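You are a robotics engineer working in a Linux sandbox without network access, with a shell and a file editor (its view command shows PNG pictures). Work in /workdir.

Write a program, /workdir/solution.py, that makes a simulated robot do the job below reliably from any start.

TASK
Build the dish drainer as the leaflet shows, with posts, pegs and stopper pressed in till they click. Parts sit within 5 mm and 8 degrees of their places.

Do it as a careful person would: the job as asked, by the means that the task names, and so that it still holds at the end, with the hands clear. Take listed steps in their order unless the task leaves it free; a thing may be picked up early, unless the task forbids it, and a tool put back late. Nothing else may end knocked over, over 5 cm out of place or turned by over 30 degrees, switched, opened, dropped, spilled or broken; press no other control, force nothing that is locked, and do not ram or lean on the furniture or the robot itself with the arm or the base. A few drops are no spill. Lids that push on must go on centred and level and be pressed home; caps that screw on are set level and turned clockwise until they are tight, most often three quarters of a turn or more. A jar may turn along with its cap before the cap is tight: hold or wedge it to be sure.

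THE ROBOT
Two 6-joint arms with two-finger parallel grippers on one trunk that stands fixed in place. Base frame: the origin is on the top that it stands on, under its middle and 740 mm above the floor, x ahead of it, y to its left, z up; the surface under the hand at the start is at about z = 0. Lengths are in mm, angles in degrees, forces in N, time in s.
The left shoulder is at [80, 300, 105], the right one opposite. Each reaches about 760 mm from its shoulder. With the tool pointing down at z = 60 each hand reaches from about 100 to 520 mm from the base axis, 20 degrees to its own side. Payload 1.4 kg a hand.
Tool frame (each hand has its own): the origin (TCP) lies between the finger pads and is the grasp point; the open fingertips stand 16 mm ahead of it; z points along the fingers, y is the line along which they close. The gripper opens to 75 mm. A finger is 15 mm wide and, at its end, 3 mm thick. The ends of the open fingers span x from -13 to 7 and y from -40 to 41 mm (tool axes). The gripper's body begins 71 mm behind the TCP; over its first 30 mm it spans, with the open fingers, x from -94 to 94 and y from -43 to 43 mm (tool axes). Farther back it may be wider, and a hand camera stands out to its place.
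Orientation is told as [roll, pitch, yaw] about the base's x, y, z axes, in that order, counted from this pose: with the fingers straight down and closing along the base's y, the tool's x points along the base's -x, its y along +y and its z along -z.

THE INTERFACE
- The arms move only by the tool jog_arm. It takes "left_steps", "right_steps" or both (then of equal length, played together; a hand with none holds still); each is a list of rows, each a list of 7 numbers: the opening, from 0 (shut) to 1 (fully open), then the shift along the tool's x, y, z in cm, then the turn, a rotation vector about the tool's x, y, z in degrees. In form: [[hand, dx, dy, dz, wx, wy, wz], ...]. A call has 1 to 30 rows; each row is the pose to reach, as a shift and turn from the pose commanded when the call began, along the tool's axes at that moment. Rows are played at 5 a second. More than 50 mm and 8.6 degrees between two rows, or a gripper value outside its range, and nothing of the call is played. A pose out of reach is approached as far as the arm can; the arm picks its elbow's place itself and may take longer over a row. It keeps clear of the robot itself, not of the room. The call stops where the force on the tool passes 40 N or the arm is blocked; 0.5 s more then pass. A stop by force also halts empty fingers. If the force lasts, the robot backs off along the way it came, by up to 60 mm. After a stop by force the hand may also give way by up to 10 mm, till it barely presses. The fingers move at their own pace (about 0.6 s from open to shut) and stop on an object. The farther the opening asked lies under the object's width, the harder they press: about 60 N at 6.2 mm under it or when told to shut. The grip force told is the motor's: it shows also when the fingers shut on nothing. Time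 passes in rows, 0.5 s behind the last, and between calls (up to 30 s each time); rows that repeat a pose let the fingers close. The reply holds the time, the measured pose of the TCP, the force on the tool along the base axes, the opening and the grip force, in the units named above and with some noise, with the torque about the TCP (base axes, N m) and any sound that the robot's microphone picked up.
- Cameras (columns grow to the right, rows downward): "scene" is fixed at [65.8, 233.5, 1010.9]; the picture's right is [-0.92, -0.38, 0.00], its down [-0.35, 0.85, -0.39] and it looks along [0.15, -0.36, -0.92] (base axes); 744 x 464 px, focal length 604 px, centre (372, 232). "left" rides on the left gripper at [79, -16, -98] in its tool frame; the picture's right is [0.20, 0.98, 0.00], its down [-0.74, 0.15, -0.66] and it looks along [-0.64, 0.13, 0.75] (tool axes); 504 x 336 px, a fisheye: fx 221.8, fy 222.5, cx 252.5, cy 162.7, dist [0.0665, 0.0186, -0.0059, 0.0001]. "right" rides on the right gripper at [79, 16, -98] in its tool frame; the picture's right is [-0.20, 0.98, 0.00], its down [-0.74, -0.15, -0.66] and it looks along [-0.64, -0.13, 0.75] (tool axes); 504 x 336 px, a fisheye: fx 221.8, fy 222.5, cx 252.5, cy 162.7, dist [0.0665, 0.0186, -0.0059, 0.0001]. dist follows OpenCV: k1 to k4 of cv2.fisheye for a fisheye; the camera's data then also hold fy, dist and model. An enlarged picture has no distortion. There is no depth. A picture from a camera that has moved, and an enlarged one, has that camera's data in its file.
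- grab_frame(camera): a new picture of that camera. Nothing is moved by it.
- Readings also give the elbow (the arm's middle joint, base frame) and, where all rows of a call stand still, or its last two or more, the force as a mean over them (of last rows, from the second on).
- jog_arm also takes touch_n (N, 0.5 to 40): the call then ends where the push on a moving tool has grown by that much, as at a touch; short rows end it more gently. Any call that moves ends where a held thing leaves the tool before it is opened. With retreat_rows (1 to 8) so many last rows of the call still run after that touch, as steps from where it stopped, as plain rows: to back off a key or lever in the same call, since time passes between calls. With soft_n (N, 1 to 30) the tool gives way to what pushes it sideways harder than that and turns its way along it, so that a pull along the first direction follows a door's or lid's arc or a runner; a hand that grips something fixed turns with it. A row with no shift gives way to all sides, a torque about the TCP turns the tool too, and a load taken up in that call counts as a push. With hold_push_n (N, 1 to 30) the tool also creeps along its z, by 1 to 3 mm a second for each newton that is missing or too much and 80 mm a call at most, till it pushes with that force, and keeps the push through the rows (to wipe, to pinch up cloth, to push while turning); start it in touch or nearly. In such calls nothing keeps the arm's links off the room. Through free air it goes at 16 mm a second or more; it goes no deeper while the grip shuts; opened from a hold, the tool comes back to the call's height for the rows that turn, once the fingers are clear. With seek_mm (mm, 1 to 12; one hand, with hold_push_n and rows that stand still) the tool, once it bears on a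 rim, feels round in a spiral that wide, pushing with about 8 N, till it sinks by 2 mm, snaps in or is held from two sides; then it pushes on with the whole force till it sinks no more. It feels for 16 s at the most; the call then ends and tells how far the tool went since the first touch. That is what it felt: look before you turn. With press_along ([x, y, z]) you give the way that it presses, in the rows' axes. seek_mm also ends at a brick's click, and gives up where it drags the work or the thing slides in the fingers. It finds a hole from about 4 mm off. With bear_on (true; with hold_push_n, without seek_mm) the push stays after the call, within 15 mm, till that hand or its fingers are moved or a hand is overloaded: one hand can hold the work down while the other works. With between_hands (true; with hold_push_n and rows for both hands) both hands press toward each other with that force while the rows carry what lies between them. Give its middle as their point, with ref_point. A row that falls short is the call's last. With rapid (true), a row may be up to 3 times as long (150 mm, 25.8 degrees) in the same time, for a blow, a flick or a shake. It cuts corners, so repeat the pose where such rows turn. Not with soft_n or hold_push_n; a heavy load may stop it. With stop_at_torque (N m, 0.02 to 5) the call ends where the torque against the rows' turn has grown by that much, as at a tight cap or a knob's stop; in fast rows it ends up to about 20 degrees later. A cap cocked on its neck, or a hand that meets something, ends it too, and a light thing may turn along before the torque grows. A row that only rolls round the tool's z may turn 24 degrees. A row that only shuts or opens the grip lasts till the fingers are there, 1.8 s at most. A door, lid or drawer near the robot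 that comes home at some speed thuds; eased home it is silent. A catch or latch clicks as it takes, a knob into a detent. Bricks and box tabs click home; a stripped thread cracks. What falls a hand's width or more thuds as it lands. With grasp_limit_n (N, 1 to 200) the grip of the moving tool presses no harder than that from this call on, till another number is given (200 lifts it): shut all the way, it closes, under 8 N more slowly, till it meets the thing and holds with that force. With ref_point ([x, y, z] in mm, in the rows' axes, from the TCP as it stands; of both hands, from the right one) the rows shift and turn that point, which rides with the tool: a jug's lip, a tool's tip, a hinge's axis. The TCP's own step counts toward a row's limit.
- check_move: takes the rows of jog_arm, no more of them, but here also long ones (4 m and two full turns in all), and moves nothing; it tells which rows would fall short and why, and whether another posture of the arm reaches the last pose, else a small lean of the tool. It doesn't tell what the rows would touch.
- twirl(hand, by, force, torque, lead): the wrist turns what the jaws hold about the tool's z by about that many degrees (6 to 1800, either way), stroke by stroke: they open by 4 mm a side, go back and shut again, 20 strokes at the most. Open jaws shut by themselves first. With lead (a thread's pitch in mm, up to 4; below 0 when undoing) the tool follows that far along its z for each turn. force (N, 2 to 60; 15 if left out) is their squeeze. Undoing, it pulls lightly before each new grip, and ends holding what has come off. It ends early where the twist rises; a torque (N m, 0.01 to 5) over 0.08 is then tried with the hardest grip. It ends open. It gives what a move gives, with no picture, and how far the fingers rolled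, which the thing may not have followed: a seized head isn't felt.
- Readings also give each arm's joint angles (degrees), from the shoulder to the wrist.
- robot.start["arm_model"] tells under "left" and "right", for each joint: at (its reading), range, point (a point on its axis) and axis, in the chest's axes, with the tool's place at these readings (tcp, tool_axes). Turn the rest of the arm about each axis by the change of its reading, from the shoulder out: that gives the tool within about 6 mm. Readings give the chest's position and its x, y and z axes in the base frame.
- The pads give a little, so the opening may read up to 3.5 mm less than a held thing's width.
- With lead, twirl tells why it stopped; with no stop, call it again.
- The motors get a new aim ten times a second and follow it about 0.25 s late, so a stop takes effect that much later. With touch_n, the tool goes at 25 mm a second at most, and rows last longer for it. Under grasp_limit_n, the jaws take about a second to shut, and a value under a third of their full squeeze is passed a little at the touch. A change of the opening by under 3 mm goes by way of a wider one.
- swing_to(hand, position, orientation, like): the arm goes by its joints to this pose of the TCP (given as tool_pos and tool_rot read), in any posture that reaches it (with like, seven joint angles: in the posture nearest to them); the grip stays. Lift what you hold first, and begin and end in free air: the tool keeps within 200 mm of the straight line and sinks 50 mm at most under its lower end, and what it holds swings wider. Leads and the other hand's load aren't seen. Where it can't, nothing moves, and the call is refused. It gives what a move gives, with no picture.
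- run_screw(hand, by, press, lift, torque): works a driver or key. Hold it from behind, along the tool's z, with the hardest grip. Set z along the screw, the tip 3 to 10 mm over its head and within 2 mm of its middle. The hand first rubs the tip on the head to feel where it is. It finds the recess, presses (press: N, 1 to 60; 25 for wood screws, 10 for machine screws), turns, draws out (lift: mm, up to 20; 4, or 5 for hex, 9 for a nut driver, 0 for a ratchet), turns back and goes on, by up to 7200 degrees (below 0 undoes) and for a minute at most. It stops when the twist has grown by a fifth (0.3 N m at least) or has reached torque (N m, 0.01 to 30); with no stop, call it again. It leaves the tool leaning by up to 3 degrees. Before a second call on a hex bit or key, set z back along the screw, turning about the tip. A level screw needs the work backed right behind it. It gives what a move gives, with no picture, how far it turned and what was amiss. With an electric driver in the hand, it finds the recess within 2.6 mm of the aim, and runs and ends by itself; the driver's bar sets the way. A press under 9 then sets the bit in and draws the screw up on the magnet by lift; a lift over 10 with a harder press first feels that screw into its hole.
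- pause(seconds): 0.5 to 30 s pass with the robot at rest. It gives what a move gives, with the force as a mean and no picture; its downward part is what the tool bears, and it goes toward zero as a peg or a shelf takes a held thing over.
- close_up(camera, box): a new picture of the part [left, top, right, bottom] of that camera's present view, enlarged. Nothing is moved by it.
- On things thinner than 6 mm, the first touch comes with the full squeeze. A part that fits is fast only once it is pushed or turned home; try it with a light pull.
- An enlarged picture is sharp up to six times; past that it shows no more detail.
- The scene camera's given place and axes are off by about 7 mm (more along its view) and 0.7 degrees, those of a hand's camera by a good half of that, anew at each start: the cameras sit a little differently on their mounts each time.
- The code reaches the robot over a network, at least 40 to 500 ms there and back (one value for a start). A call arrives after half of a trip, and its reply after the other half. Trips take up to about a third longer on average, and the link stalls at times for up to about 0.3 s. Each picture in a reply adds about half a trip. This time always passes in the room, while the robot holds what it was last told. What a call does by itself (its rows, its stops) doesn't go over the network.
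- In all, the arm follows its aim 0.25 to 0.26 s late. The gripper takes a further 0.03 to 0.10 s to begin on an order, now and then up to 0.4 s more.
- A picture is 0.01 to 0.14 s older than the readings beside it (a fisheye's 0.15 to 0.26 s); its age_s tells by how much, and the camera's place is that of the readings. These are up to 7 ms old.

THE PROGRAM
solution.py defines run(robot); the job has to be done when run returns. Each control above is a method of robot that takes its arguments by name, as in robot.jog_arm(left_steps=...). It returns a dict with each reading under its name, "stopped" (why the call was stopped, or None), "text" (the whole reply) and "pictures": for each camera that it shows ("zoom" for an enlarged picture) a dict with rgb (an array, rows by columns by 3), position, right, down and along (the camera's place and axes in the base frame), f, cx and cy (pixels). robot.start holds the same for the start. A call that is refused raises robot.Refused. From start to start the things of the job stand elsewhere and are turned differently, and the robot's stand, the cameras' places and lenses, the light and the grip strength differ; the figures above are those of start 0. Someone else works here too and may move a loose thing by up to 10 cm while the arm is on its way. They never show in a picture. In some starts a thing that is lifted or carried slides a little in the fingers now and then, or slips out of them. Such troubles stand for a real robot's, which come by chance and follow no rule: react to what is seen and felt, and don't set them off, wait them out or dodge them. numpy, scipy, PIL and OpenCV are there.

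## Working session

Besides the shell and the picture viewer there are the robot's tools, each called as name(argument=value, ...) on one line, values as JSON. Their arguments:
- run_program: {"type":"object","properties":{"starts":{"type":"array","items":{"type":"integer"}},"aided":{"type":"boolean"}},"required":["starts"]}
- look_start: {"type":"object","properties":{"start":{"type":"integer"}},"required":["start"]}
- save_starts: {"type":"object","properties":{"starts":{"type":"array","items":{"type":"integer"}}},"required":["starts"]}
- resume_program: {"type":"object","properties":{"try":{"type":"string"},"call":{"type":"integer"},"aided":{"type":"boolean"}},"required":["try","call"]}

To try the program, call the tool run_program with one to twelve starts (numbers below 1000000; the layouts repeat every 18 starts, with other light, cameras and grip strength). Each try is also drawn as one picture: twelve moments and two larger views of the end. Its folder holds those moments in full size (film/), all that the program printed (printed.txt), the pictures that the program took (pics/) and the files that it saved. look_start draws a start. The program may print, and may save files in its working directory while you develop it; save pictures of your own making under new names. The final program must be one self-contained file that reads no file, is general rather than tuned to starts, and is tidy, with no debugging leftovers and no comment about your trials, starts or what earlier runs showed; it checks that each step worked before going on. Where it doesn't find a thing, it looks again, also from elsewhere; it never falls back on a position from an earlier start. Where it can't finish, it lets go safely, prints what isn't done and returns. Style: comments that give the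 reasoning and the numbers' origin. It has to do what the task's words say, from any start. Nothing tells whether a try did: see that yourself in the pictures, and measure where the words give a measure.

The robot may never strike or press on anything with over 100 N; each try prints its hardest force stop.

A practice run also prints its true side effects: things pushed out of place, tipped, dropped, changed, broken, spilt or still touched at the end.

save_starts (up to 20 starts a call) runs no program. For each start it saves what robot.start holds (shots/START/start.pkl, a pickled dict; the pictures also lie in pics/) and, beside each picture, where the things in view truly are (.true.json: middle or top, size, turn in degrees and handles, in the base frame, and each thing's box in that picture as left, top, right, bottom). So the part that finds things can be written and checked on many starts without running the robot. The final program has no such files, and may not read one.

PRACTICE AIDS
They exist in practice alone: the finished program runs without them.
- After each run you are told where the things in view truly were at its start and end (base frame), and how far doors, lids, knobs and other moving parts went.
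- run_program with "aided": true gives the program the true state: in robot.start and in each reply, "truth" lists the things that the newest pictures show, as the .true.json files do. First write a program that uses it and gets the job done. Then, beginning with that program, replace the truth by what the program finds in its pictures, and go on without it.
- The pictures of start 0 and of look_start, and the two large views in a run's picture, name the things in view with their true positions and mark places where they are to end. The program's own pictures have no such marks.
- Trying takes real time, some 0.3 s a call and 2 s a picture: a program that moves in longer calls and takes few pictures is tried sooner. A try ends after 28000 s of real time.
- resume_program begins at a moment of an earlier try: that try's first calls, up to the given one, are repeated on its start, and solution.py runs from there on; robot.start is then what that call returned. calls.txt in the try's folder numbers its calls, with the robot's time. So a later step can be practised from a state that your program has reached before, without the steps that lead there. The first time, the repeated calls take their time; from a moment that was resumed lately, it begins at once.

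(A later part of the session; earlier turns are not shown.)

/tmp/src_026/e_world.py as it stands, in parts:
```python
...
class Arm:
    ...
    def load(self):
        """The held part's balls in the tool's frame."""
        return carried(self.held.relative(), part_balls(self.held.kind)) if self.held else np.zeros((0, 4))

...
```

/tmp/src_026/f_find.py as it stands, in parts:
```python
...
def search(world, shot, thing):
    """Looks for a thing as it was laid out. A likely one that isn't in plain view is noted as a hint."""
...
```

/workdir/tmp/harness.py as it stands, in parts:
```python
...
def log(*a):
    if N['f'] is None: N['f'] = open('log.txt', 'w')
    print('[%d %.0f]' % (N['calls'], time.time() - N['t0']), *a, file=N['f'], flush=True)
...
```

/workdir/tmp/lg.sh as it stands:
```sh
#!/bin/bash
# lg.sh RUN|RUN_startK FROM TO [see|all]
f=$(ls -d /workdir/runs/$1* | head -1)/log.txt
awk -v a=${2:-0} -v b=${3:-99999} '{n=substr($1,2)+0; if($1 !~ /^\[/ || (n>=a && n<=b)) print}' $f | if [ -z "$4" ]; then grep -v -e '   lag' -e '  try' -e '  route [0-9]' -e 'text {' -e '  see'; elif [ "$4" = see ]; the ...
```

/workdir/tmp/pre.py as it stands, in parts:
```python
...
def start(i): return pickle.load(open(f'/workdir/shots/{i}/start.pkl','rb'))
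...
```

```bash
cd /workdir; tmp/lg.sh 026_start58 322 372 see | cut -c1-170
```

```text
[322 1140] PLAN long rail right 3.4 [13.9  0.  19. ] [ 0.  0. -1.] [ 154.38 -235.02    0.09] [ 0. -0.  1.] 10 
[323 1142]  near 1.0 12.7
[325 1148]   see right holder 0.95 74 [-0.63  0.06 -0.52 -0.03 -0.01  0.13] [372.13 -15.6   -0.21] True
[325 1148]   see right short rail 0.98 86 [ 0.74  0.62 -0.64 -0.06 -0.08 -0.09] [ 348.44 -164.34   -0.19] True
[325 1148]   see right short rail 1.0 67 [-0.19 -0.01 -0.06  0.03 -0.01 -0.  ] [ 423.58 -106.71   -0.15] True
[325 1150]   see right long rail 1.0 192 [ 0.28  0.87  0.01  0.   -0.07  0.06] [ 153.55 -235.05    0.09] True
[325 1150]  pre [ 2.37  1.8   0.18 -0.07 -0.03  0.11]
[326 1153]  at [-0.71  0.46 -0.32 -0.29 -0.21  0.04] [-0.1 -1.1  0.9]
[327 1154]  shut 17.0 [-0.8   0.44 -0.25 -0.39 -0.3   0.04] [ 2.1 -1.   1.3]
[328 1155]  put cost [1.81]
[328 1155]  near 1.3 16.2
[330 1164]   see right tray 0.7 143 [ 0.84  0.37  0.2   0.07  0.06 -0.26] [ 367.17 -360.     -0.87] True
[330 1165]   see right long rail 1.0 176 [ 0.   -0.02 -0.97 -0.72 -0.01 -0.06] [ 283.21 -357.43  104.83] True
[330 1166]  tips [[1.1, 1.9, 44.6], [1.1, 1.6, 43.6]] 1.22
[332 1170]   see scene tray 0.92 373 [-0.81 -1.74  0.02  0.02  0.02 -0.03] [ 365.68 -359.3    -0.98] True
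[332 1171]   see scene long rail 1.0 225 [-0.68 -0.96  0.52  0.04  0.11  0.13] [ 282.69 -357.47  105.06] True
[332 1172]  above [[0.2, 1.5, 44.7], [0.2, 0.7, 44.2]] 0.66
[333 1174]  aim  [[0.1, 0.0, 38.2], [0.1, -0.3, 37.4]]
[334 1177]   see right tray 0.62 128 [-0.54  0.4  -0.07 -0.02  0.03  0.14] [ 366.07 -359.06   -1.03] True
[334 1177]  tips [[0.6, -0.0, 38.2], [0.6, 0.6, 37.5]] 0.65
[335 1180]   text {'touch_n': 12} | stopped in row 5 (right hand): the force on the tool changed by as much as was asked; the commanded pose now lies on the row's line, a
[337 1185]   see right tray 0.65 126 [ 0.71  0.16  0.01 -0.01  0.1  -0.09] [ 366.06 -359.07   -1.03] True
[337 1185]   see right long rail 1.0 189 [ 0.09  0.15 -0.17 -0.16 -0.18  0.04] [ 282.53 -357.88   89.78] True
[339 1193]   see scene tray 0.92 361 [-0.04 -0.56 -0.05 -0.    0.03  0.01] [ 365.76 -358.95   -1.08] True
[339 1193]   see scene long rail 1.0 217 [-0.41 -0.64  0.59  0.13 -0.01  0.13] [ 282.71 -358.19   90.36] True
[339 1194]  above [[-0.6, 0.2, 28.8], [-0.6, 1.5, 30.8]] 0.51
[339 1194]  half [[-0.6, 0.2, 28.8], [-0.6, 1.5, 30.8]] [-0.9  0.3 -0.1]
[339 1194]  in [[-0.9, -0.3, 28.5], [-0.9, 2.1, 30.1]] [-0.9  0.3 -0.1] False
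[342 1202]   see right tray 0.71 143 [-0.22  0.19 -0.16 -0.04  0.03  0.08] [ 366.15 -358.83   -1.09] True
[342 1202]   see right long rail 0.99 172 [ 0.01  0.1  -0.35  0.03 -0.    0.02] [ 282.45 -358.06  109.95] True
[342 1203]  tips [[-0.4, 0.8, 48.2], [-0.4, 2.4, 50.5]] 0.86
[344 1209]   see scene tray 0.92 374 [ 0.04 -0.85 -0.04 -0.01 -0.   -0.06] [ 365.41 -358.84   -1.15] True
[344 1209]   see scene long rail 1.0 223 [-0.25 -0.72  0.31 -0.06  0.03  0.1 ] [ 282.38 -358.21  110.1 ] True
[344 1210]  above [[-0.7, 0.6, 48.3], [-0.7, 1.8, 50.8]] 0.6
[346 1221]   see left tray 0.75 444 [ 1.78 -1.24  0.55 -0.06 -0.   -0.24] [ 365.66 -358.93   -1.15] True
[346 1221]   see left holder 0.99 86 [-0.13 -1.12 -0.51 -0.06  0.03 -0.01] [372.24 -15.7   -0.08] True
[346 1222]   see left short rail 1.0 64 [ 0.32  0.19 -0.02  0.02 -0.04  0.07] [ 348.29 -164.36   -0.16] True
[346 1222]   see left short rail 1.0 34 [-0.33 -0.08 -0.08 -0.01  0.02  0.03] [ 423.29 -106.71   -0.16] True
[346 1222]   see left tray 0.81 120 [-0.13 -0.07  0.08 -0.01 -0.02 -0.01] [ 365.75 -358.62   -1.14] True
[346 1222]   see left long rail 0.93 86 [-0.41 -0.56  0.1  -0.   -0.08 -0.12] [ 282.56 -359.33  110.73] True
[347 1225]   see left tray 0.87 400 [ 0.87  0.34 -0.26 -0.17  0.07  0.04] [ 365.78 -358.97   -1.16] True
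[347 1225]   see left long rail 1.0 253 [-0.54 -0.06  0.34  0.27 -0.26 -0.01] [ 282.5  -359.85  110.99] True
[347 1225]  aside [[-2.1, 0.7, 49.3], [-2.1, 2.0, 51.4]] 0.47 True
[348 1228]  aim  [[-0.6, 0.2, 36.8], [-0.6, -0.2, 38.1]]
[349 1231]   see right tray 0.63 127 [ 0.03  0.83  0.26  0.06  0.01 -0.01] [ 365.84 -358.95   -1.18] True
[349 1231]  tips [[0.8, 0.9, 36.8], [0.8, 0.6, 38.0]] 0.49
[350 1235]   text {'touch_n': 12} | stopped in row 5 (right hand): the force on the tool changed by as much as was asked; the commanded pose now lies on the row's line, a
[352 1240]   see right tray 0.66 135 [ 0.41  0.37 -0.06  0.01 -0.01 -0.06] [ 365.84 -358.95   -1.18] True
[352 1241]   see right long rail 1.0 182 [ 0.02  0.17 -0.33 -0.1  -0.09  0.01] [ 281.24 -357.14   91.06] True
[354 1247]   see scene tray 0.92 363 [-0.   -0.36 -0.13  0.01  0.03  0.  ] [ 365.68 -358.97   -1.23] True
[354 1247]   see scene long rail 1.0 246 [ 0.16 -0.51  0.4   0.08  0.01  0.06] [ 281.45 -356.99   91.49] True
[354 1247]  above [[0.7, 2.6, 30.4], [0.7, 1.9, 31.3]] 0.47
[355 1251]   see left tray 0.72 99 [-0.17 -0.28 -0.13 -0.    0.01  0.02] [ 365.73 -358.9    -1.22] True
[355 1251]   see left long rail 0.94 74 [-0.05 -0.09 -0.04 -0.02  0.01 -0.01] [ 281.47 -357.     91.46] True
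[355 1251]  half [[0.7, 2.5, 30.4], [0.7, 1.9, 31.3]] [1.  0.9 1.7]
[355 1251]  in [[0.3, 2.2, 30.0], [0.3, 2.0, 30.8]] [1.  0.9 1.7] False
[358 1259]   see right tray 0.76 147 [-0.3   0.08 -0.12 -0.05  0.02  0.14] [ 365.94 -358.71   -1.23] True
[358 1260]   see right long rail 0.97 169 [ 0.01  0.12 -0.31  0.02 -0.04 -0.02] [ 281.2  -356.76  110.99] True
[358 1260]  tips [[0.9, 3.0, 49.8], [0.9, 2.8, 50.8]] 0.82
[360 1264]   see scene tray 0.92 380 [ 0.12 -0.64 -0.09 -0.    0.01 -0.03] [ 365.36 -358.82   -1.27] True
[360 1265]   see scene long rail 1.0 259 [ 0.03 -0.51  0.18 -0.08 -0.03  0.05] [ 281.14 -356.74  111.11] True
[360 1265]  above [[1.0, 2.8, 50.0], [1.0, 2.4, 51.0]] 0.58
[361 1269]   see left tray 0.76 449 [ 0.26  0.11  0.48 -0.01  0.02 -0.07] [ 365.6  -358.85   -1.25] True
[361 1269]   see left holder 1.0 86 [-0.15 -0.3  -0.17 -0.02  0.01 -0.02] [372.24 -15.23  -0.16] True
[361 1269]   see left short rail 1.0 64 [ 0.17  0.07  0.    0.   -0.01  0.03] [ 348.18 -164.19   -0.15] True
[361 1269]   see left short rail 1.0 34 [-0.1  -0.02 -0.03 -0.    0.    0.01] [ 423.19 -106.5    -0.17] True
[361 1269]   see left tray 0.77 113 [-0.16 -0.12  0.05  0.   -0.02  0.  ] [ 365.65 -358.68   -1.24] True
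[361 1269]   see left long rail 0.88 82 [-0.2  -0.38  0.   -0.06 -0.03 -0.08] [ 281.33 -356.87  111.08] True
[362 1272]   see left tray 0.88 400 [ 0.59  0.25 -0.1  -0.07  0.06 -0.  ] [ 365.71 -358.96   -1.25] True
[362 1272]   see left long rail 0.97 248 [-0.6  -0.12  0.47  0.16 -0.44 -0.  ] [ 281.34 -357.37  111.46] True
[362 1273]  aside [[0.5, 2.8, 51.4], [0.5, 2.3, 50.3]] 0.44 True
[363 1276]  aim  [[0.2, 0.1, 36.3], [0.2, 0.4, 36.5]]
[364 1279]   see right tray 0.64 129 [ 0.49  0.75  0.15  0.04 -0.01 -0.07] [ 365.79 -358.99   -1.29] True
[364 1279]  tips [[1.3, 1.0, 36.3], [1.3, 0.6, 36.4]] 0.49
[365 1283]  aim  [[-0.1, 0.8, 39.2], [-0.1, 0.2, 38.8]]
[366 1285]   see right tray 0.68 135 [-0.4   0.26  0.01 -0.01 -0.01  0.12] [ 365.81 -358.99   -1.3 ] True
[366 1286]  tips [[0.8, 1.1, 39.4], [0.8, 0.8, 38.8]] 0.51
[367 1289]   text {'touch_n': 12} | stopped in row 5 (right hand): the force on the tool changed by as much as was asked; the commanded pose now lies on the row's line, a
[369 1294]   see right tray 0.64 128 [-0.51  0.38 -0.08 -0.05  0.05  0.12] [ 365.81 -358.98   -1.29] True
[369 1294]   see right long rail 1.0 177 [-0.03  0.22 -0.32  0.01 -0.04 -0.  ] [ 281.38 -356.36   91.06] True
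[371 1302]   see scene tray 0.93 370 [-0.02 -0.31 -0.15  0.01  0.03  0.  ] [ 365.67 -358.99   -1.33] True
[371 1302]   see scene long rail 1.0 244 [ 0.34 -0.43  0.31  0.03  0.02  0.05] [ 281.58 -356.05   91.41] True
[371 1302]  above [[1.8, 2.4, 30.8], [1.8, 2.0, 30.7]] 0.48
[372 1306]   see left tray 0.69 92 [-0.24 -0.25 -0.19  0.    0.02  0.01] [ 365.71 -358.92   -1.32] True
[372 1306]   see left long rail 0.94 72 [-0.07  0.01 -0.04 -0.04 -0.01  0.01] [ 281.57 -356.07   91.38] True
[372 1306]  half [[1.7, 2.5, 30.8], [1.7, 2.0, 30.7]] [-0.2 -0.8  1.4]
[372 1306]  in [[1.8, 2.4, 30.8], [1.8, 1.5, 30.1]] [-0.2 -0.8  1.4] False
```

```bash
cd /workdir; cat > tmp/y1.py <<'EOF'
import glob,re,sys,pickle,json
import numpy as np
np.set_printoptions(precision=1,suppress=True,linewidth=200)
for d in sorted(glob.glob('/workdir/runs/'+sys.argv[1])):
    rec={r[0]:r for r in pickle.load(open(d+'/rec.pkl','rb'))}
    kind=None
    for l in open(d+'/log.txt'):
        m=re.search(r'PLAN (\w+( rail)?) (\w+) (\S+) (\[.*?\]) (\[.*?\])',l)
        if m: kind=m.group(1); arm=m.group(3); lean=m.group(6)
        m=re.search(r'\[(\d+) \d+\]  tips (\[\[.*\]\]) (\S+)',l)
        if m: tips=np.array(json.loads(m.group(2))); n=int(m.group(1))
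        m=re.search(r'\]  half (\[\[.*\]\]) ',l)
        if m and kind==sys.argv[2]:
            half=np.array(json.loads(m.group(1)))
            a=rec[n-1][3]; b=rec[n+1][3]; c=rec[n+2][3]
            dp=np.array(b[arm+'_tool_pos'])-a[arm+'_tool_pos']
            dq=np.array(b[arm+'_joint angles'])-a[arm+'_joint angles']
            st=re.search(r'row (\d+)',b['stopped'] or '')
            print(d[-2:],n,arm[0],lean.replace(' ','')[-12:],'x',int(a[arm+'_tool_pos'][0]),'pre',tips[:,1],'%.1f'%tips[0,0],'| d',dp,'F',np.array(b[arm+'_ft_force']),st and st.group(1),'| half y',half[:,1],'z',half[:,2])
EOF
python3 tmp/y1.py '026_*' 'long rail'
```

```text
43 365 r 0.260.-0.97] x 465 pre [-0.4  0.6] 0.0 | d [ -0.2  -0.6 -19.7] F [5.3 1.3 0.1] None | half y [-0.6 -0.3] z [19.  18.4]
43 395 r [0.0.-1.] x 307 pre [1.  1.5] -1.0 | d [ -1.4  -1.8 -14. ] F [-3.2 -1.6  0. ] 6 | half y [2.3 3.1] z [28.5 29.8]
43 419 r [0.0.-1.] x 307 pre [0.3 0.9] -0.7 | d [  0.7  -0.4 -22.4] F [ 0.3 -1.3  0.9] None | half y [-1.   0.3] z [18.8 20.2]
44 429 r 0.570.-0.82] x 492 pre [ 1.3 -0.2] 0.2 | d [  0.7   0.5 -19.2] F [6.7 2.1 1. ] None | half y [ 0.3 -0.2] z [17.5 18.5]
44 453 r 0.210.-0.98] x 323 pre [0.7 1.3] 0.6 | d [  0.8  -1.4 -14.3] F [1.3 1.4 4.5] None | half y [1.4 0.1] z [23.5 26.8]
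44 468 r 0.210.-0.98] x 324 pre [0.3 0.4] -0.2 | d [  0.5   0.  -15.3] F [ 0.2 -0.7  1.5] None | half y [-0.5  0.4] z [21.5 20.8]
45 321 r -0.50.-0.87] x 489 pre [ 0.7 -0.6] 0.7 | d [  0.3   1.1 -19.2] F [-0.3 -0.7  1.1] None | half y [0.6 0.2] z [19.6 18.5]
45 346 r 0.210.-0.98] x 327 pre [-0.8 -0.3] 0.7 | d [ -0.6   0.6 -19.1] F [ 0.3 -1.3  1. ] None | half y [-0.7 -0.2] z [19.6 19.6]
46 358 r 0.570.-0.82] x 483 pre [0.9 0.5] 1.2 | d [ -1.8  -1.4 -10.5] F [ 1.9 -1.  12.4] None | half y [2.9 2.4] z [30.1 28.8]
46 372 r 0.570.-0.82] x 483 pre [1.  0.2] 0.7 | d [ -1.4  -1.1 -10.5] F [ 2.3  0.2 11.1] None | half y [2.4 1.7] z [30.4 28.8]
46 390 r 0.570.-0.82] x 482 pre [1.6 0.4] 0.9 | d [  1.4  -0.5 -25.1] F [6.5 1.2 0.3] None | half y [-0.  -0.2] z [18.8 17.7]
46 416 r 0.210.-0.98] x 318 pre [0.4 0.9] 0.3 | d [  0.4  -1.  -19.7] F [-0.6 -0.4  0.8] None | half y [-0.   0.7] z [17.8 19.8]
48 342 r 0.410.-0.91] x 457 pre [1.1 0.2] -0.5 | d [  0.    0.9 -19.2] F [5.4 1.4 1.7] None | half y [0.8 0.5] z [20.1 19.1]
48 363 r 0.210.-0.98] x 290 pre [-0.   0.6] 0.4 | d [  0.6  -0.3 -19.3] F [ 0.  -0.6  1.4] None | half y [-1.   0.1] z [17.6 19. ]
50 398 r 0.570.-0.82] x 496 pre [0.4 0.6] -0.8 | d [-3.  -1.2 -8. ] F [-7.  -2.7 -2.4] 7 | half y [2.5 2.9] z [31.  35.9]
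50 413 r 0.570.-0.82] x 497 pre [-0.7  0.2] -1.1 | d [ -0.9  -0.8 -19.6] F [6.6 2.6 0.8] None | half y [-0.4  1.4] z [18.  17.6]
50 436 r 0.210.-0.98] x 325 pre [0.6 1.1] 0.0 | d [  0.    1.1 -19.2] F [2.7 1.7 0.8] None | half y [0.1 1.2] z [19.4 19.4]
54 350 r 0.570.-0.82] x 498 pre [ 0.1 -0.3] 0.9 | d [ -0.2  -0.5 -21.6] F [7.4 1.7 1.6] None | half y [0.2 0.5] z [16.  16.6]
54 373 r 0.210.-0.98] x 332 pre [-0.1  0.7] 0.1 | d [  0.4   0.5 -19. ] F [ 1.5 -0.1  0.7] None | half y [-0.9  0.1] z [19.7 20.1]
55 440 r 0.570.-0.82] x 510 pre [1.8 1.1] 0.6 | d [ -1.8   0.7 -14.9] F [ 1.  -0.8 12.1] None | half y [3.3 2.4] z [31.  29.3]
55 460 r 0.570.-0.82] x 509 pre [2.7 1.9] 0.5 | d [ -1.3   0.3 -12.8] F [3.3 1.  7.9] None | half y [3.9 3.4] z [31.3 29.2]
55 473 r 0.570.-0.82] x 511 pre [-0.5  1.1] -0.4 | d [ -0.5  -1.5 -13.5] F [4.6 1.5 6.2] None | half y [0.2 3.4] z [19.2 29.9]
55 496 r 0.570.-0.82] x 509 pre [2.4 2.9] -0.9 | d [ -1.3   0.3 -14.6] F [ 1.7 -0.5 12.7] None | half y [3.3 3.8] z [31.1 30.3]
55 516 r 0.570.-0.82] x 510 pre [2.3 1.6] -0.3 | d [ -1.5  -1.2 -13.8] F [-8.2 -1.2 -3.3] 8 | half y [3.3 3.5] z [31.4 30.4]
55 533 r 0.570.-0.82] x 512 pre [-0.7 -0.6] 0.9 | d [ -2.3  -0.2 -12. ] F [-7.3 -0.7 -1.3] 7 | half y [1.8 1.9] z [30.8 29.9]
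55 548 r 0.570.-0.82] x 512 pre [-0.8 -0.7] 0.0 | d [ -2.5  -0.1 -11.8] F [-7.3 -1.9 -2.9] 7 | half y [3.1 3.2] z [31.3 29.7]
55 603 r 0.570.-0.82] x 511 pre [1.4 1.7] -0.5 | d [ -1.4   0.4 -12.8] F [-7.1 -1.  -2.9] 8 | half y [2.5 2.6] z [31.7 30.1]
55 618 r 0.570.-0.82] x 511 pre [1.1 0.9] -0.5 | d [-1.1 -0.2 -6.4] F [-6.6 -2.3 -2.6] 6 | half y [2.  2.2] z [31.2 30.6]
55 637 r 0.570.-0.82] x 511 pre [1.1 1.5] -1.1 | d [ -1.3  -0.6 -14.2] F [ 2.6  0.1 12.3] None | half y [2.4 2.7] z [31.  30.1]
55 655 r 0.570.-0.82] x 510 pre [2.2 2.6] -1.2 | d [  1.3  -0.3 -17. ] F [4.1 1.7 5.1] None | half y [0.8 2.4] z [18.2 29.9]
55 697 l 0.710.-0.71] x 510 pre [ 0.9 -0.3] -0.9 | d [ -0.6  -0.2 -10.8] F [ 1.2 -1.4  1.3] None | half y [-0.6 -0.3] z [26.6 25.5]
55 714 l 0.710.-0.71] x 510 pre [ 0.5 -0.1] -1.0 | d [  0.2   0.  -16.3] F [ 6.6 -4.3  1.6] None | half y [0.2 0.2] z [18.2 19.8]
55 745 r 0.210.-0.98] x 345 pre [0.6 0.4] -1.0 | d [ -0.5   0.9 -21.4] F [2.9 1.5 1.3] None | half y [0.3 0.6] z [19.3 19.8]
57 322 r 0.260.-0.97] x 438 pre [-0.3 -1.1] -0.0 | d [ -1.    0.3 -17.8] F [-0.3 -0.2  0.2] None | half y [0.1 0. ] z [17.7 18.4]
57 351 r 0.210.-0.98] x 273 pre [-0.7 -1.5] -0.8 | d [  0.4  -0.3 -23.5] F [-0.1 -0.7  0.5] None | half y [-0.9 -0.6] z [18.7 16.7]
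58 313 r 0.260.-0.97] x 449 pre [-0.1  1. ] 1.5 | d [  0.   -0.8 -20.5] F [1.7 0.1 0.6] None | half y [-0.6  0.4] z [20.  21.5]
58 334 r [0.0.-1.] x 284 pre [-0.   0.6] 0.6 | d [-1.  -1.4 -8.9] F [-2.2  0.  -0.3] 5 | half y [0.2 1.5] z [28.8 30.8]
58 349 r [0.0.-1.] x 284 pre [0.9 0.6] 0.8 | d [-1.9 -0.5 -6.9] F [-2.9  0.2  1.6] 5 | half y [2.5 1.9] z [30.4 31.3]
58 366 r [0.0.-1.] x 283 pre [1.1 0.8] 0.8 | d [-1.6  0.7 -8.7] F [-0.6 -0.1  3.1] 5 | half y [2.5 2. ] z [30.8 30.7]
58 383 r [0.0.-1.] x 283 pre [0.8 1.2] 0.7 | d [-1.5 -0.7 -9.1] F [-1.9  0.3  1.7] 6 | half y [1.9 2.2] z [30.  31.1]
58 407 r [0.0.-1.] x 284 pre [0.3 0.5] 1.4 | d [  0.9  -0.2 -22.1] F [0.2 0.1 1.1] None | half y [-0.9 -0.9] z [19.2 19.8]
59 305 r 0.260.-0.97] x 441 pre [-0.3 -0.4] 0.2 | d [  0.1  -0.1 -17. ] F [-1.2 -0.6  1.3] None | half y [-0.6 -0.1] z [19.5 19. ]
59 365 r [0.0.-1.] x 285 pre [1.  0.2] 0.2 | d [ -0.6   0.2 -20.9] F [-0.8 -1.1  5.2] None | half y [1.3 0.3] z [27.  10.6]
59 387 r [0.0.-1.] x 285 pre [1.3 0.4] 0.1 | d [ -1.3  -1.1 -14. ] F [-3.2 -1.3 -0.4] 6 | half y [-0.1 -1.1] z [26.7 27.2]
59 408 r [0.0.-1.] x 284 pre [1.1 1.7] 0.0 | d [ -0.7  -1.3 -11.6] F [-1.4  0.1 -0.7] 6 | half y [2. 3.] z [29.5 29.6]
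59 429 r [0.0.-1.] x 285 pre [1.6 0.3] 0.3 | d [ -0.6  -0.7 -11.1] F [-3.7 -1.6  1. ] 6 | half y [2.4 1.4] z [29.7 29.6]
59 457 r [0.0.-1.] x 285 pre [1.  1.5] -0.3 | d [ -0.9  -1.6 -13.3] F [-2.8 -0.6  1.5] 6 | half y [2.1 3. ] z [28.5 29.6]
59 475 r [0.0.-1.] x 285 pre [1.2 0.3] -0.4 | d [  0.2  -0.2 -18.8] F [ 0.  -0.3  4.7] None | half y [ 1.9 -0.2] z [30.2  8.8]
59 492 r [0.0.-1.] x 285 pre [0.5 0.9] -0.3 | d [ 0.1 -1.1 -9.4] F [-3.  -1.  -2.6] 5 | half y [-1.8 -0.5] z [26.3 29.4]
59 513 r [0.0.-1.] x 284 pre [1.3 1.5] 0.7 | d [ -0.9  -1.7 -13.5] F [-2.6 -1.7 -0.4] 6 | half y [2.6 2.8] z [27.8 30.7]
59 547 r [0.0.-1.] x 285 pre [0.5 1. ] 0.5 | d [  1.4  -1.  -17.7] F [-0.8  0.5  2.4] None | half y [-0.8 -0.8] z [15.8 22.4]
60 384 r -0.50.-0.87] x 481 pre [-0.4 -0.5] 0.6 | d [  1.2   0.2 -16. ] F [-0.3 -0.4  1.9] None | half y [1.6 0.2] z [15.1 20.6]
60 413 r [0.0.-1.] x 318 pre [-0.5 -0. ] 1.5 | d [ -0.5  -0.3 -23.2] F [-0.8  0.   1.5] None | half y [-0.2  0.3] z [18.  20.5]
```

```bash
cd /workdir; python3 tmp/y1.py '024_*' 'long rail'; python3 - <<'EOF'
import pickle
rec={r[0]:r for r in pickle.load(open('/workdir/runs/026_start58/rec.pkl','rb'))}
print(rec[350][3]['text'][-700:]); 
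import numpy as np
print(np.round(rec[350][2]['right_steps'],2))
EOF
```

```text
26 404 r 0.570.-0.82] x 494 pre [-0.6 -0.4] 0.5 | d [ -0.1  -0.4 -13.6] F [7.4 1.5 1.4] None | half y [-0.5  0.3] z [17.3 18.6]
26 425 r 0.210.-0.98] x 327 pre [-0.7 -0.1] -0.4 | d [ -0.3  -0.5 -16.8] F [2.9 2.3 0.5] None | half y [-0.6  1.1] z [17.9 18.4]
29 305 r -0.50.-0.87] x 507 pre [ 0.5 -0.1] -0.7 | d [  0.2  -0.8 -16.2] F [ 0.1 -0.2  1.6] None | half y [0.5 0. ] z [18.7 19.8]
29 335 r [0.0.-1.] x 340 pre [1.2 0.7] 0.7 | d [-2.7 -1.7 -7.2] F [-1.4  1.4 23.2] None | half y [2.3 2.5] z [29.3 31. ]
29 357 r [0.0.-1.] x 340 pre [ 1.8 -0.1] 0.3 | d [ -1.    0.  -13.1] F [-0.4 -2.8  4.6] None | half y [2.7 0.5] z [30.8  8.3]
29 379 r [0.0.-1.] x 340 pre [0.5 0.6] 0.3 | d [  0.3  -1.7 -14.7] F [-0.3 -0.1  0.6] None | half y [-0.4  0.5] z [18.8 20.6]
31 300 r 0.260.-0.97] x 472 pre [-0.8  0.1] 0.2 | d [ -0.1   0.5 -13.1] F [ 3.1 -0.5  0.6] None | half y [-0.5  0.7] z [20.8 21.2]
31 325 r [0.0.-1.] x 299 pre [-1.2 -1. ] 0.2 | d [ -0.1   0.  -14.5] F [0.5 1.  5.3] None | half y [-1.4 -0.5] z [28.2 15.8]
31 342 r [0.0.-1.] x 301 pre [ 0.7 -1.4] 0.7 | d [-2.2  0.5 -7.4] F [ 0.2 -7.  35.1] None | half y [ -1.3 -12. ] z [31.8 32.8]
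31 365 r [0.0.-1.] x 300 pre [-0.9 -1.7] -0.6 | d [  0.2   0.2 -17. ] F [ 0.4 -0.7  1.2] None | half y [-1.1 -1.3] z [17.4 19. ]
32 418 r 0.570.-0.82] x 496 pre [-0.6 -0.4] 1.6 | d [ -0.4  -0.5 -16.8] F [7.9 2.4 1. ] None | half y [1.1 4.7] z [20.1 30.7]
32 436 r 0.570.-0.82] x 497 pre [-0.3  0. ] 0.8 | d [ -0.9  -0.3 -17.2] F [6.5 3.1 1.1] None | half y [-1.9  0.2] z [18.1 19. ]
32 460 r 0.210.-0.98] x 325 pre [0.3 0.6] 1.2 | d [  0.7   0.5 -15.6] F [2.2 1.4 0.1] None | half y [-1.1 -0.3] z [20.6 19.3]
33 349 r 0.260.-0.97] x 483 pre [1.  0.2] 0.1 | d [ -0.4   0.1 -15.5] F [ 4.3 -0.7  0.3] None | half y [-0.2 -0. ] z [20.1 20. ]
33 396 r [0.0.-1.] x 324 pre [ 0.1 -1.1] 0.8 | d [ -0.3  -0.8 -16.2] F [-0.6 -1.7  0.6] None | half y [ 0.4 -1.2] z [19.9 20.6]
34 315 r 0.260.-0.97] x 491 pre [-0.4  0.2] 0.2 | d [  0.5   0.3 -14.4] F [ 4.2  0.1 -0.2] None | half y [-0.1  0.2] z [19.8 19.2]
34 340 r [0.0.-1.] x 325 pre [1.4 1.1] 0.1 | d [  0.7  -0.5 -13.6] F [-0.1 -0.3  0.8] None | half y [-0.7 -0.8] z [20.  20.6]
35 333 r 0.260.-0.97] x 444 pre [-0.6 -0.5] 0.4 | d [  1.3  -1.3 -17.2] F [0.7 0.5 1.3] None | half y [-0.4  0.5] z [21.6 17.7]
35 385 r [0.0.-1.] x 284 pre [0.7 0.6] 1.0 | d [  0.6  -1.  -16.6] F [-0.3  0.3  0.2] None | half y [-0.1  0.2] z [18.1 19.4]
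37 404 r 0.210.-0.98] x 346 pre [-0.6  1.1] -3.2 | d [-0.9 -2.1 -6.9] F [ 0.6 -0.1 23.8] None | half y [0.5 1.2] z [27.1 34.1]
37 418 r 0.210.-0.98] x 348 pre [-0.6 -0.6] 1.1 | d [ -0.9  -0.4 -17.1] F [-0.5 -0.8 -0.8] None | half y [-0.3  0.6] z [17.3 17.1]
37 465 r 0.570.-0.82] x 512 pre [-0.4 -0.3] -0.4 | d [-0.8  0.3 -6.7] F [ 1.  -1.2 14.2] None | half y [-0.  -0.4] z [32.2 29.3]
37 509 r 0.570.-0.82] x 512 pre [1.5 2.2] 0.1 | d [  0.1  -0.3 -15. ] F [7.6 0.7 0.2] None | half y [ 0.  -0.7] z [19.2 12.7]
38 354 r -0.50.-0.87] x 507 pre [-0.8 -0.2] -0.7 | d [  0.6   0.2 -11.5] F [ 1.5 -1.   0.5] None | half y [0.2 0.5] z [24.6 23.4]
38 382 r 0.210.-0.98] x 338 pre [-0.5  0.7] -1.1 | d [ -0.1   0.1 -17.9] F [0.3 1.  4.6] None | half y [0.  3.6] z [14.1 35.9]
38 398 r 0.210.-0.98] x 338 pre [ 1.  -0.3] 0.0 | d [  0.1  -0.1 -16.8] F [ 0.4 -0.5  2. ] None | half y [0.1 1. ] z [18.8 17.7]
39 371 r 0.260.-0.97] x 439 pre [-1. -1.] 0.4 | d [ -0.7   0.  -13. ] F [0.2 0.3 1.5] None | half y [-0.9 -0.8] z [21.  22.6]
39 395 r 0.210.-0.98] x 274 pre [ 0.4 -1.2] -0.5 | d [ -0.7  -0.2 -17.1] F [0.1 0.2 1.6] None | half y [-0.5 -0.9] z [17.5 17.4]
42 337 r -0.50.-0.87] x 481 pre [-0.7 -1.2] 0.5 | d [  0.5   0.5 -16.8] F [ 0.8 -0.6  0.3] None | half y [-0.2 -0. ] z [19.3 20. ]
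42 361 r [0.0.-1.] x 317 pre [-0.2 -0.4] 1.3 | d [ -1.1  -0.7 -14.5] F [0.5 0.1 1. ] None | half y [-1.  -1.8] z [17.4 14.5]
angles: [82.1, 30.7, 0.0, 43.4, 76.1, 112.3, -101.5]
left_elbow: [81.4, 149.2, 334.0]
right_tool_pos: [282.1, -352.1, 111.9]
right_tool_rot: [2.8, 1.9, 91.7]
right_ft_force: [-2.9, 0.2, 1.6]
right_wrist_torque: [0.12, -0.06, 0.02]
right_grip_width: 17.0
right_grasp_force: 55.0
right_joint angles: [-0.6, -8.5, 0.0, 115.9, 75.4, 92.0, -92.2]
right_elbow: [41.2, -300.0, 367.1]
right joints allow a turn about the tool's z of: [230.0, -20.0]
chest position: [0.0, 0.1, 104.9]
chest axes: [[1.0, 0.0, 0.0], [0.0, 1.0, 0.0], [0.0, 0.0, 1.0]]
stopped in row 5 (right hand): the force on the tool changed by as much as was asked; the commanded pose now lies on the row's line, as far along as the tool got
[[ 0.   -0.02 -0.02  0.37  0.    0.    0.  ]
 [ 0.   -0.03 -0.03  0.74  0.    0.    0.  ]
 [ 0.   -0.05 -0.05  1.1   0.    0.    0.  ]
 [ 0.   -0.06 -0.06  1.47  0.    0.    0.  ]
 [ 0.   -0.08 -0.08  1.84  0.    0.    0.  ]
 [ 0.   -0.08 -0.08  1.84  0.    0.    0.  ]
 [ 0.   -0.08 -0.08  1.84  0.    0.    0.  ]
 [ 0.   -0.08 -0.08  1.84  0.    0.    0.  ]]
```

```bash
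cd /workdir; cat > solution.py <<'EOF'
import numpy as np
np.set_printoptions(precision=2, suppress=True, linewidth=200)
def run(robot):
    d = np.array([-0.08, -0.08, 1.84]); d /= np.linalg.norm(d)
    def rows(ds): return [[0, *(d * x / 10), 0, 0, 0] for x in ds]
    p0 = np.array(robot.start['right_tool_pos']); q0 = np.array(robot.start['right_joint angles'])
    def show(tag, r): print(tag, np.array(r['right_tool_pos']) - p0, np.array(r['right_joint angles']) - q0, np.array(r['right_ft_force']), (r['stopped'] or '')[:20])
    show('start', robot.start)
    for k in range(10):
        show(k, robot.jog_arm(right_steps=rows([2, 2, 2])))
EOF
```

```text
(no output)
```

resume_program(try="026_start58", call=348)

```text
start 58: the program ran to its end; ended at 835 s after 10 calls; force stops 0; side effects: dr long0 is still touched; picture: runs/027_start58/film.png
truly, at the start (base frame, mm): drip tray middle [363.0, -371.0, 11.0], turned -92.0 degrees; plate hoop middle [258.0, -665.0, 47.0], turned 19.0 degrees; plate hoop middle [292.0, -654.0, 47.0], turned 19.0 degrees; plate hoop middle [326.0, -642.0, 47.0], turned 19.0 degrees; plate hoop middle [361.0, -631.0, 47.0], turned 19.0 degrees; plate hoop middle [395.0, -619.0, 47.0], turned 19.0 degrees; plate hoop middle [429.0, -608.0, 47.0], turned 19.0 degrees; cutlery cup middle [30.0, -464.0, 40.0], turned 57.0 degrees; cutlery cup middle [88.0, -595.0, 40.0], turned 120.0 degrees; long rail middle [153.0, -241.0, 7.0], turned 97.0 degrees; short rail middle [350.0, -175.0, 7.0], turned -2.0 degrees; long rail middle [213.0, -341.0, 7.0], turned -93.0 degrees; short rail middle [427.0, -119.0, 7.0], turned 1.0 degrees; corner post middle [284.0, -28.0, 50.0], turned 90.0 degrees; corner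 post middle [328.0, -27.0, 50.0], turned 90.0 degrees; corner post middle [372.0, -27.0, 50.0], turned 90.0 degrees
truly, at the end (base frame, mm): drip tray middle [363.0, -371.0, 11.0], turned -92.0 degrees; plate hoop middle [363.0, -388.0, 47.0], turned 88.0 degrees; plate hoop middle [364.0, -361.0, 47.0], turned 88.0 degrees; plate hoop middle [365.0, -334.0, 47.0], turned 88.0 degrees; plate hoop middle [366.0, -307.0, 47.0], turned 88.0 degrees; plate hoop middle [367.0, -280.0, 47.0], turned 88.0 degrees; plate hoop middle [369.0, -253.0, 47.0], turned 88.0 degrees; cutlery cup middle [325.0, -473.0, 45.0], turned 88.0 degrees; cutlery cup middle [392.0, -475.0, 45.0], turned 88.0 degrees; long rail middle [280.0, -367.0, 86.0], turned 88.0 degrees; short rail middle [350.0, -175.0, 7.0], turned -2.0 degrees; long rail middle [447.0, -374.0, 68.0], turned 87.0 degrees; short rail middle [427.0, -119.0, 7.0], turned 1.0 degrees; corner post middle [440.0, -517.0, 50.0], turned -17.0 degrees; corner post middle [274.0, -510.0, 50.0], turned -25.0 degrees; corner post middle [452.0, -231.0, 50.0], turned 12.0 degrees
start [0. 0. 0.] [0. 0. 0. 0. 0. 0. 0.] [-1.   0.   0.6] 
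0 [ 0.  -0.2 -1.5] [ 0.   0.   0.   0.4 -0.4  0.   0. ] [-0.3  0.3  1.5] 
1 [-0.4  0.4 -4.2] [ 0.1  0.   0.   1.  -0.9  0.   0. ] [ 0.5 -0.4  1.2] 
2 [-0.1  0.  -6.2] [ 0.   0.1  0.   1.4 -1.4  0.   0. ] [-0.5  0.6  1.4] 
3 [ 0.1  0.2 -7.7] [ 0.1  0.1  0.   1.8 -1.9  0.   0. ] [ 1.  -0.8  1.1] 
4 [  0.2   0.6 -10.4] [ 0.2  0.1  0.   2.3 -2.5  0.   0.1] [-0.5 -1.2  1.4] 
5 [  0.4   0.6 -13.1] [ 0.2  0.2  0.   2.8 -3.1  0.   0.1] [ 0.5 -0.5  0.5] 
6 [  0.1   0.4 -14.9] [ 0.2  0.3  0.   3.2 -3.5  0.   0.1] [1.1 0.1 0.6] 
7 [  0.4   0.1 -16.6] [ 0.1  0.4  0.   3.5 -3.8  0.   0.1] [-0.1  0.6  1.4] 
8 [  0.5   0.3 -17.8] [ 0.2  0.4  0.   3.8 -4.2  0.   0.1] [-0.2  0.   1.3] 
9 [  0.2   0.5 -20.5] [ 0.2  0.4  0.   4.4 -4.8  0.   0.1] [1.5 0.2 0.7]
```

```bash
cd /workdir; cat > solution.py <<'EOF'
import numpy as np
np.set_printoptions(precision=1, suppress=True, linewidth=200)
def run(robot):
    d = np.array([-0.08, -0.08, 1.84]); d /= np.linalg.norm(d)
    cmd = [np.zeros(3)]
    def go(ps):
        r = robot.jog_arm(right_steps=[[0, *((p - cmd[0]) / 10), 0, 0, 0] for p in ps]); cmd[0] = ps[-1]
        if r['stopped']: print('STOPPED')
        return r
    p0 = np.array(robot.start['right_tool_pos'])
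    for step in (4.0, 2.0, 1.0):
        for off in (1.5, 0.7, 0, -0.7, -1.5, -2.5):
            o = np.array([0, off, 0])
            go([cmd[0] - d * 10, o - d * 10, o - d * 10, o - d * 10])
            a = go([o - d * 5, o, o, o, o, o])
            n = int(round(13 / step))
            b = go([o + d * 13 * (k + 1) / n for k in range(n)] + [o + d * 13] * 3)
            print(step, off, np.array(a['right_tool_pos']) - p0, np.array(b['right_tool_pos']) - p0, np.array(b['right_ft_force']))
EOF
```

```text
(no output)
```

resume_program(try="026_start58", call=348)

```text
start 58: the program ran to its end; ended at 936 s after 54 calls; force stops 0; side effects: dr long0 is still touched; picture: runs/028_start58/film.png
truly, at the start (base frame, mm): drip tray middle [363.0, -371.0, 11.0], turned -92.0 degrees; plate hoop middle [258.0, -665.0, 47.0], turned 19.0 degrees; plate hoop middle [292.0, -654.0, 47.0], turned 19.0 degrees; plate hoop middle [326.0, -642.0, 47.0], turned 19.0 degrees; plate hoop middle [361.0, -631.0, 47.0], turned 19.0 degrees; plate hoop middle [395.0, -619.0, 47.0], turned 19.0 degrees; plate hoop middle [429.0, -608.0, 47.0], turned 19.0 degrees; cutlery cup middle [30.0, -464.0, 40.0], turned 57.0 degrees; cutlery cup middle [88.0, -595.0, 40.0], turned 120.0 degrees; long rail middle [153.0, -241.0, 7.0], turned 97.0 degrees; short rail middle [350.0, -175.0, 7.0], turned -2.0 degrees; long rail middle [213.0, -341.0, 7.0], turned -93.0 degrees; short rail middle [427.0, -119.0, 7.0], turned 1.0 degrees; corner post middle [284.0, -28.0, 50.0], turned 90.0 degrees; corner post middle [328.0, -27.0, 50.0], turned 90.0 degrees; corner post middle [372.0, -27.0, 50.0], turned 90.0 degrees
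truly, at the end (base frame, mm): drip tray middle [363.0, -372.0, 11.0], turned -92.0 degrees; plate hoop middle [363.0, -389.0, 47.0], turned 88.0 degrees; plate hoop middle [364.0, -362.0, 47.0], turned 88.0 degrees; plate hoop middle [365.0, -334.0, 47.0], turned 88.0 degrees; plate hoop middle [366.0, -307.0, 47.0], turned 88.0 degrees; plate hoop middle [367.0, -281.0, 47.0], turned 88.0 degrees; plate hoop middle [368.0, -254.0, 47.0], turned 88.0 degrees; cutlery cup middle [325.0, -474.0, 45.0], turned 88.0 degrees; cutlery cup middle [392.0, -476.0, 45.0], turned 88.0 degrees; long rail middle [280.0, -369.0, 94.0], turned 87.0 degrees; short rail middle [350.0, -175.0, 7.0], turned -2.0 degrees; long rail middle [447.0, -374.0, 68.0], turned 88.0 degrees; short rail middle [427.0, -119.0, 7.0], turned 1.0 degrees; corner post middle [441.0, -518.0, 50.0], turned -17.0 degrees; corner post middle [275.0, -511.0, 50.0], turned -25.0 degrees; corner post middle [452.0, -232.0, 50.0], turned 12.0 degrees
4.0 1.5 [-1.7  0.  -0.5] [-3.6 -0.4 -8.4] [-0.8  1.8 20.9]
4.0 0.7 [-1.7 -0.3 -0.6] [-2.9 -0.6 -8.5] [-0.3  1.  20.9]
4.0 0 [ 0.  -1.3 -0.1] [-2.  -1.2 -8.2] [ 0.2  2.1 20.9]
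4.0 -0.7 [-0.1 -1.1  0.3] [  0.2  -1.6 -13. ] [0.6 0.5 1.1]
4.0 -1.5 [ 1.5 -2.1  0.7] [  1.2  -1.2 -13. ] [0.  0.3 0.6]
4.0 -2.5 [ 2.1 -1.2 -0.3] [  1.3  -1.2 -12.6] [-0.3 -0.6  0.4]
2.0 1.5 [-2.2 -1.5 -0.3] [-3.1 -1.6 -8.1] [-0.7  1.6 19.5]
2.0 0.7 [-1.  -1.1  0.9] [ -1.2  -2.3 -11.1] [-0.1  3.3  7.1]
2.0 0 [-1.  -1.3  0.5] [ -1.2  -1.7 -11.2] [0.5 1.7 5.4]
2.0 -0.7 [ 0.1 -1.3  0.4] [ -0.5  -2.  -12. ] [1.5 2.6 5.8]
2.0 -1.5 [ 0.7 -1.5  0.2] [  0.7  -1.3 -12.4] [-0.2  0.7  1.3]
2.0 -2.5 [ 1.3 -2.   0. ] [  1.   -1.9 -12.4] [-0.7  0.   1.6]
1.0 1.5 [-1.6 -1.6  0.1] [ -1.5  -2.1 -11.6] [-0.3  2.1  5.3]
1.0 0.7 [-1.1 -1.7  0.5] [ -1.2  -2.3 -11.7] [1.2 1.7 5.1]
1.0 0 [-0.4 -1.3  0.3] [ -0.8  -1.9 -11.7] [0.2 0.  3. ]
1.0 -0.7 [ 0.2 -1.8  0.5] [ -0.3  -1.8 -11.2] [-0.7  0.9  3.9]
1.0 -1.5 [ 0.5 -1.7  0.9] [  0.7  -1.6 -12.7] [ 0.4 -0.3  1.3]
1.0 -2.5 [ 2.  -1.7  0. ] [  0.9  -1.2 -12.9] [ 0.2 -0.7  0.9]
```

```bash
cd /workdir; cat > tmp/y2.py <<'EOF'
import glob,re,sys,pickle,json,collections
import numpy as np
np.set_printoptions(precision=1,suppress=True,linewidth=200)
acc=collections.defaultdict(list)
for d in sorted(glob.glob('/workdir/runs/'+sys.argv[1])):
    rec={r[0]:r for r in pickle.load(open(d+'/rec.pkl','rb'))}
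    kind=None
    for l in open(d+'/log.txt'):
        m=re.search(r'PLAN (\w+( rail)?) (\w+) (\S+) (\[.*?\]) (\[.*?\])',l)
        if m: kind=m.group(1); arm=m.group(3); lean=m.group(6)
        m=re.search(r'\[(\d+) \d+\]  tips (\[\[.*\]\]) (\S+)',l)
        if m: tips=np.array(json.loads(m.group(2))); n=int(m.group(1)); dbt=m.group(3)
        m=re.search(r'\[(\d+) \d+\]  pushed (\[\[.*\]\]) ',l)
        if m:
            p=np.array(json.loads(m.group(2))); k=int(m.group(1))
            a=rec[n-1][3]; b=rec[k][3]
            P=np.array(a[arm+'_tool_pos']); dp=np.array(b[arm+'_tool_pos'])-P
            r=P[:2]-[60,300 if arm=='left' else -300]; R=np.linalg.norm(r); r/=R
            rad,tan=dp[:2]@r,dp[1]*r[0]-dp[0]*r[1]
            ok=p[:,2].max()<(9 if kind!='cup' else 4)
            acc[kind,ok].append((rad,tan))
            if not ok and kind in sys.argv[2:]: print(d[-2:],n,kind,arm[0],lean.replace(' ','')[-12:],'R',int(R),'pre',tips.mean(0),dbt,'rad %.1f tan %.1f dz %.1f'%(rad,tan,dp[2]),'z',p[:,2].max(),np.array(b[arm+'_ft_force']))
for k in sorted(acc): print(k,len(acc[k]),np.mean(acc[k],0),np.std(acc[k],0))
EOF
python3 tmp/y2.py '026_*' post peg cup hoop; python3 tmp/y2.py '024_*'
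```

```text
43 173 post r 0.340.-0.94] R 425 pre [-0.7  1.  17.7] 0.89 rad -0.1 tan -0.5 dz -5.1 z 12.6 [-2.  -1.1  3.7]
43 239 post l 0.340.-0.94] R 464 pre [-0.1 -1.  18.3] 0.98 rad 0.3 tan -0.2 dz -4.6 z 13.8 [-1.  -1.9 12.8]
44 272 peg l 0.470.-0.88] R 514 pre [-1.2  0.8 18.9] 0.67 rad -0.9 tan 0.1 dz -6.3 z 12.9 [ 0.9 -2.4  6.9]
44 303 cup r 0.0.21-0.98] R 399 pre [-0.2 -0.4 14.8] 0.52 rad -0.3 tan -0.3 dz -3.9 z 10.8 [-4.3 -2.3  1.8]
44 342 cup r 0.0.21-0.98] R 351 pre [-0.7  0.2 14.9] 0.51 rad -0.9 tan -0.1 dz -4.0 z 10.7 [1.5 0.8 8.7]
44 356 cup r 0.0.21-0.98] R 351 pre [ 0.3 -0.8 16. ] 0.43 rad -0.9 tan 0.2 dz -4.9 z 10.9 [ 2.6  0.4 12.9]
44 365 cup r 0.0.21-0.98] R 351 pre [-0.2 -0.6 15.4] 0.43 rad -0.7 tan 0.7 dz -3.9 z 11.4 [1.4 0.4 8.5]
44 376 cup r 0.0.21-0.98] R 351 pre [-0.4 -0.2 15.8] 0.42 rad -1.2 tan 0.1 dz -4.8 z 11.3 [ 2.4  1.9 11.2]
44 395 cup r 0.0.21-0.98] R 350 pre [ 0.1 -0.6 15.9] 0.47 rad -1.2 tan 0.4 dz -5.0 z 10.5 [ 2.8  1.1 12.9]
45 216 post l 0.340.-0.94] R 453 pre [-1.1 -0.2 19.2] 0.89 rad -0.4 tan 0.3 dz -4.7 z 14.0 [-0.2 -1.4 13.3]
46 230 post l 0.340.-0.94] R 344 pre [ 0.3 -0.1 18. ] 1.0 rad 0.3 tan -0.2 dz -2.3 z 15.9 [-0.9  0.4  7.8]
46 301 cup r 0.0.21-0.98] R 390 pre [ 0.9 -1.2 14.8] 0.52 rad -0.9 tan -0.1 dz -3.2 z 11.1 [-4.9 -0.9  3.2]
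46 335 cup r 0.210.-0.98] R 309 pre [ 0.2  0.5 16.1] 0.52 rad -0.8 tan 0.4 dz -8.0 z 8.3 [-0.6  0.   5.1]
48 215 post l 0.340.-0.94] R 352 pre [-0.1 -0.4 17.5] 0.81 rad -0.6 tan -0.3 dz -5.3 z 12.3 [ 0.3 -0.7 11.5]
48 305 cup r 0.410.-0.91] R 262 pre [ 0.3  1.3 15.7] 0.61 rad -1.0 tan -0.6 dz -4.8 z 10.9 [-0.6 -1.3 15.6]
50 228 post l 0.340.-0.94] R 338 pre [-1.2  0.  17.5] 0.72 rad -0.2 tan 0.2 dz -5.5 z 12.2 [ 0.8 -0.1 11.2]
50 280 peg l 0.340.-0.94] R 505 pre [-0.6  0.4 17.4] 0.66 rad -1.6 tan -0.0 dz -5.5 z 12.6 [ 3.2 -3.5  8.9]
50 316 cup r [0.0.-1.] R 411 pre [-1.3  0.9 15.9] 0.47 rad -1.9 tan -0.9 dz -4.7 z 11.2 [3.5 2.1 5.3]
50 333 cup r [0.0.-1.] R 413 pre [ 0.8  0.5 15.5] 0.38 rad -1.8 tan -0.6 dz -3.9 z 11.9 [3.8 2.9 6.8]
50 358 cup r [0.0.-1.] R 360 pre [-0.4  0.2 16.5] 0.44 rad -1.4 tan 0.1 dz -5.1 z 11.6 [ 2.7  0.9 11.9]
50 374 cup r [0.0.-1.] R 359 pre [-0.1 -0.8 16.4] 0.38 rad -0.3 tan 0.3 dz -8.3 z 7.9 [3.6 1.7 8.5]
54 206 post l 0.340.-0.94] R 375 pre [-1.  -0.9 17.1] 0.98 rad 1.6 tan 0.1 dz -6.9 z 10.2 [ 0.  -0.1  2.5]
54 274 cup r 0.0.21-0.98] R 390 pre [-0.7 -0.5 16.9] 0.56 rad -0.9 tan 0.5 dz -5.6 z 11.2 [ 3.   0.  12.9]
54 311 cup r 0.0.21-0.98] R 322 pre [ 0.2 -0.8 16.2] 0.53 rad -0.8 tan 1.0 dz -4.2 z 11.9 [-0.6 -0.4  3.6]
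54 321 cup r 0.0.21-0.98] R 323 pre [-0.4 -0.1 15.5] 0.37 rad -1.3 tan 0.3 dz -3.3 z 12.5 [ 1.5 -0.3  7. ]
54 330 cup r 0.0.21-0.98] R 322 pre [ 0.3 -0.2 15.1] 0.37 rad -0.8 tan 0.3 dz -2.7 z 12.3 [ 1.3 -0.3  8.6]
55 185 hoop r 0.0.34-0.94] R 475 pre [ 0.5 -2.2 19. ] 0.57 rad 0.2 tan -0.2 dz -4.5 z 15.0 [-0.2 -0.4  1. ]
55 268 post l 0.340.-0.94] R 389 pre [ 0.4  0.6 18.6] 0.78 rad -0.3 tan -0.1 dz -5.3 z 13.5 [-0.7  0.4 13.2]
55 369 cup r 0.570.-0.82] R 391 pre [ 0.3  0.7 17.9] 0.55 rad -0.7 tan 0.1 dz -5.4 z 13.0 [ 2.7 -1.7 11.9]
57 265 cup r 0.210.-0.98] R 368 pre [-2.2 -0.9 15.1] 0.7 rad -0.8 tan 0.3 dz -3.7 z 11.9 [ 1.8 -2.1 12.5]
57 301 cup r 0.570.-0.82] R 289 pre [-0.2 -0.9 16.9] 0.59 rad 0.2 tan -1.2 dz -8.7 z 8.5 [ 0.   1.  10.2]
58 278 cup r 0.0.21-0.98] R 327 pre [ 0.   0.3 15.1] 0.51 rad -0.6 tan 0.2 dz -3.7 z 11.4 [-1.5 -1.2  5.2]
59 284 cup r 0.210.-0.98] R 261 pre [-0.2  0.7 15.1] 0.53 rad 0.7 tan 0.1 dz -11.0 z 4.8 [-0.1  0.1  0.9]
60 258 peg r 0.340.-0.94] R 302 pre [-0.7  0.4 16.9] 0.97 rad -0.7 tan 0.4 dz -4.3 z 12.3 [ 1.1 -1.  11. ]
60 288 cup r 0.410.-0.91] R 397 pre [-0.4 -0.9 15.5] 0.92 rad -0.7 tan -0.6 dz -4.0 z 11.2 [ 2.1  0.2 11.2]
60 305 cup r 0.0.21-0.98] R 340 pre [ 0.2  0.2 16.2] 0.56 rad -1.1 tan -0.3 dz -5.0 z 11.2 [ 1.9 -0.2  9.5]
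60 319 cup r 0.0.21-0.98] R 340 pre [ 0.7 -0.2 16.4] 0.44 rad -1.2 tan 0.2 dz -4.3 z 11.9 [-1.8  0.1  3.8]
60 332 cup r 0.0.21-0.98] R 339 pre [-0.6 -0.8 15.9] 0.43 rad -0.7 tan -0.1 dz -4.2 z 11.9 [-0.2  0.3  6.1]
60 345 cup r 0.0.21-0.98] R 340 pre [-0.9 -0.3 14.3] 0.44 rad -1.0 tan -0.0 dz -2.4 z 12.1 [-0.5 -1.2  6.2]
('cup', np.False_) 27 [-0.8  0. ] [0.5 0.5]
('cup', np.True_) 17 [-0.6  0.1] [0.4 0.4]
('hoop', np.False_) 1 [ 0.2 -0.2] [0. 0.]
('hoop', np.True_) 72 [-0.4 -0. ] [0.5 0.5]
('peg', np.False_) 3 [-1.1  0.1] [0.4 0.2]
('peg', np.True_) 24 [ 0.  -0.1] [0.8 0.3]
('post', np.False_) 8 [ 0.1 -0.1] [0.6 0.3]
('post', np.True_) 48 [ 0.3 -0.3] [0.8 0.5]
('stopper', np.True_) 11 [-0.1 -0.2] [0.7 0.6]
('cup', np.False_) 24 [ 0.  -0.1] [1.3 0.7]
('cup', np.True_) 22 [ 0. -0.] [0.8 0.5]
('hoop', np.False_) 4 [-0.6  0.3] [0.6 1.2]
('hoop', np.True_) 72 [-0.4  0.1] [0.6 0.5]
('peg', np.False_) 2 [ 0.4 -0.5] [1.3 0.2]
('peg', np.True_) 24 [ 0.1 -0. ] [0.6 0.5]
('post', np.True_) 47 [ 0.4 -0.1] [0.9 0.5]
('stopper', np.True_) 12 [ 0.  -0.2] [0.6 0.5]
```

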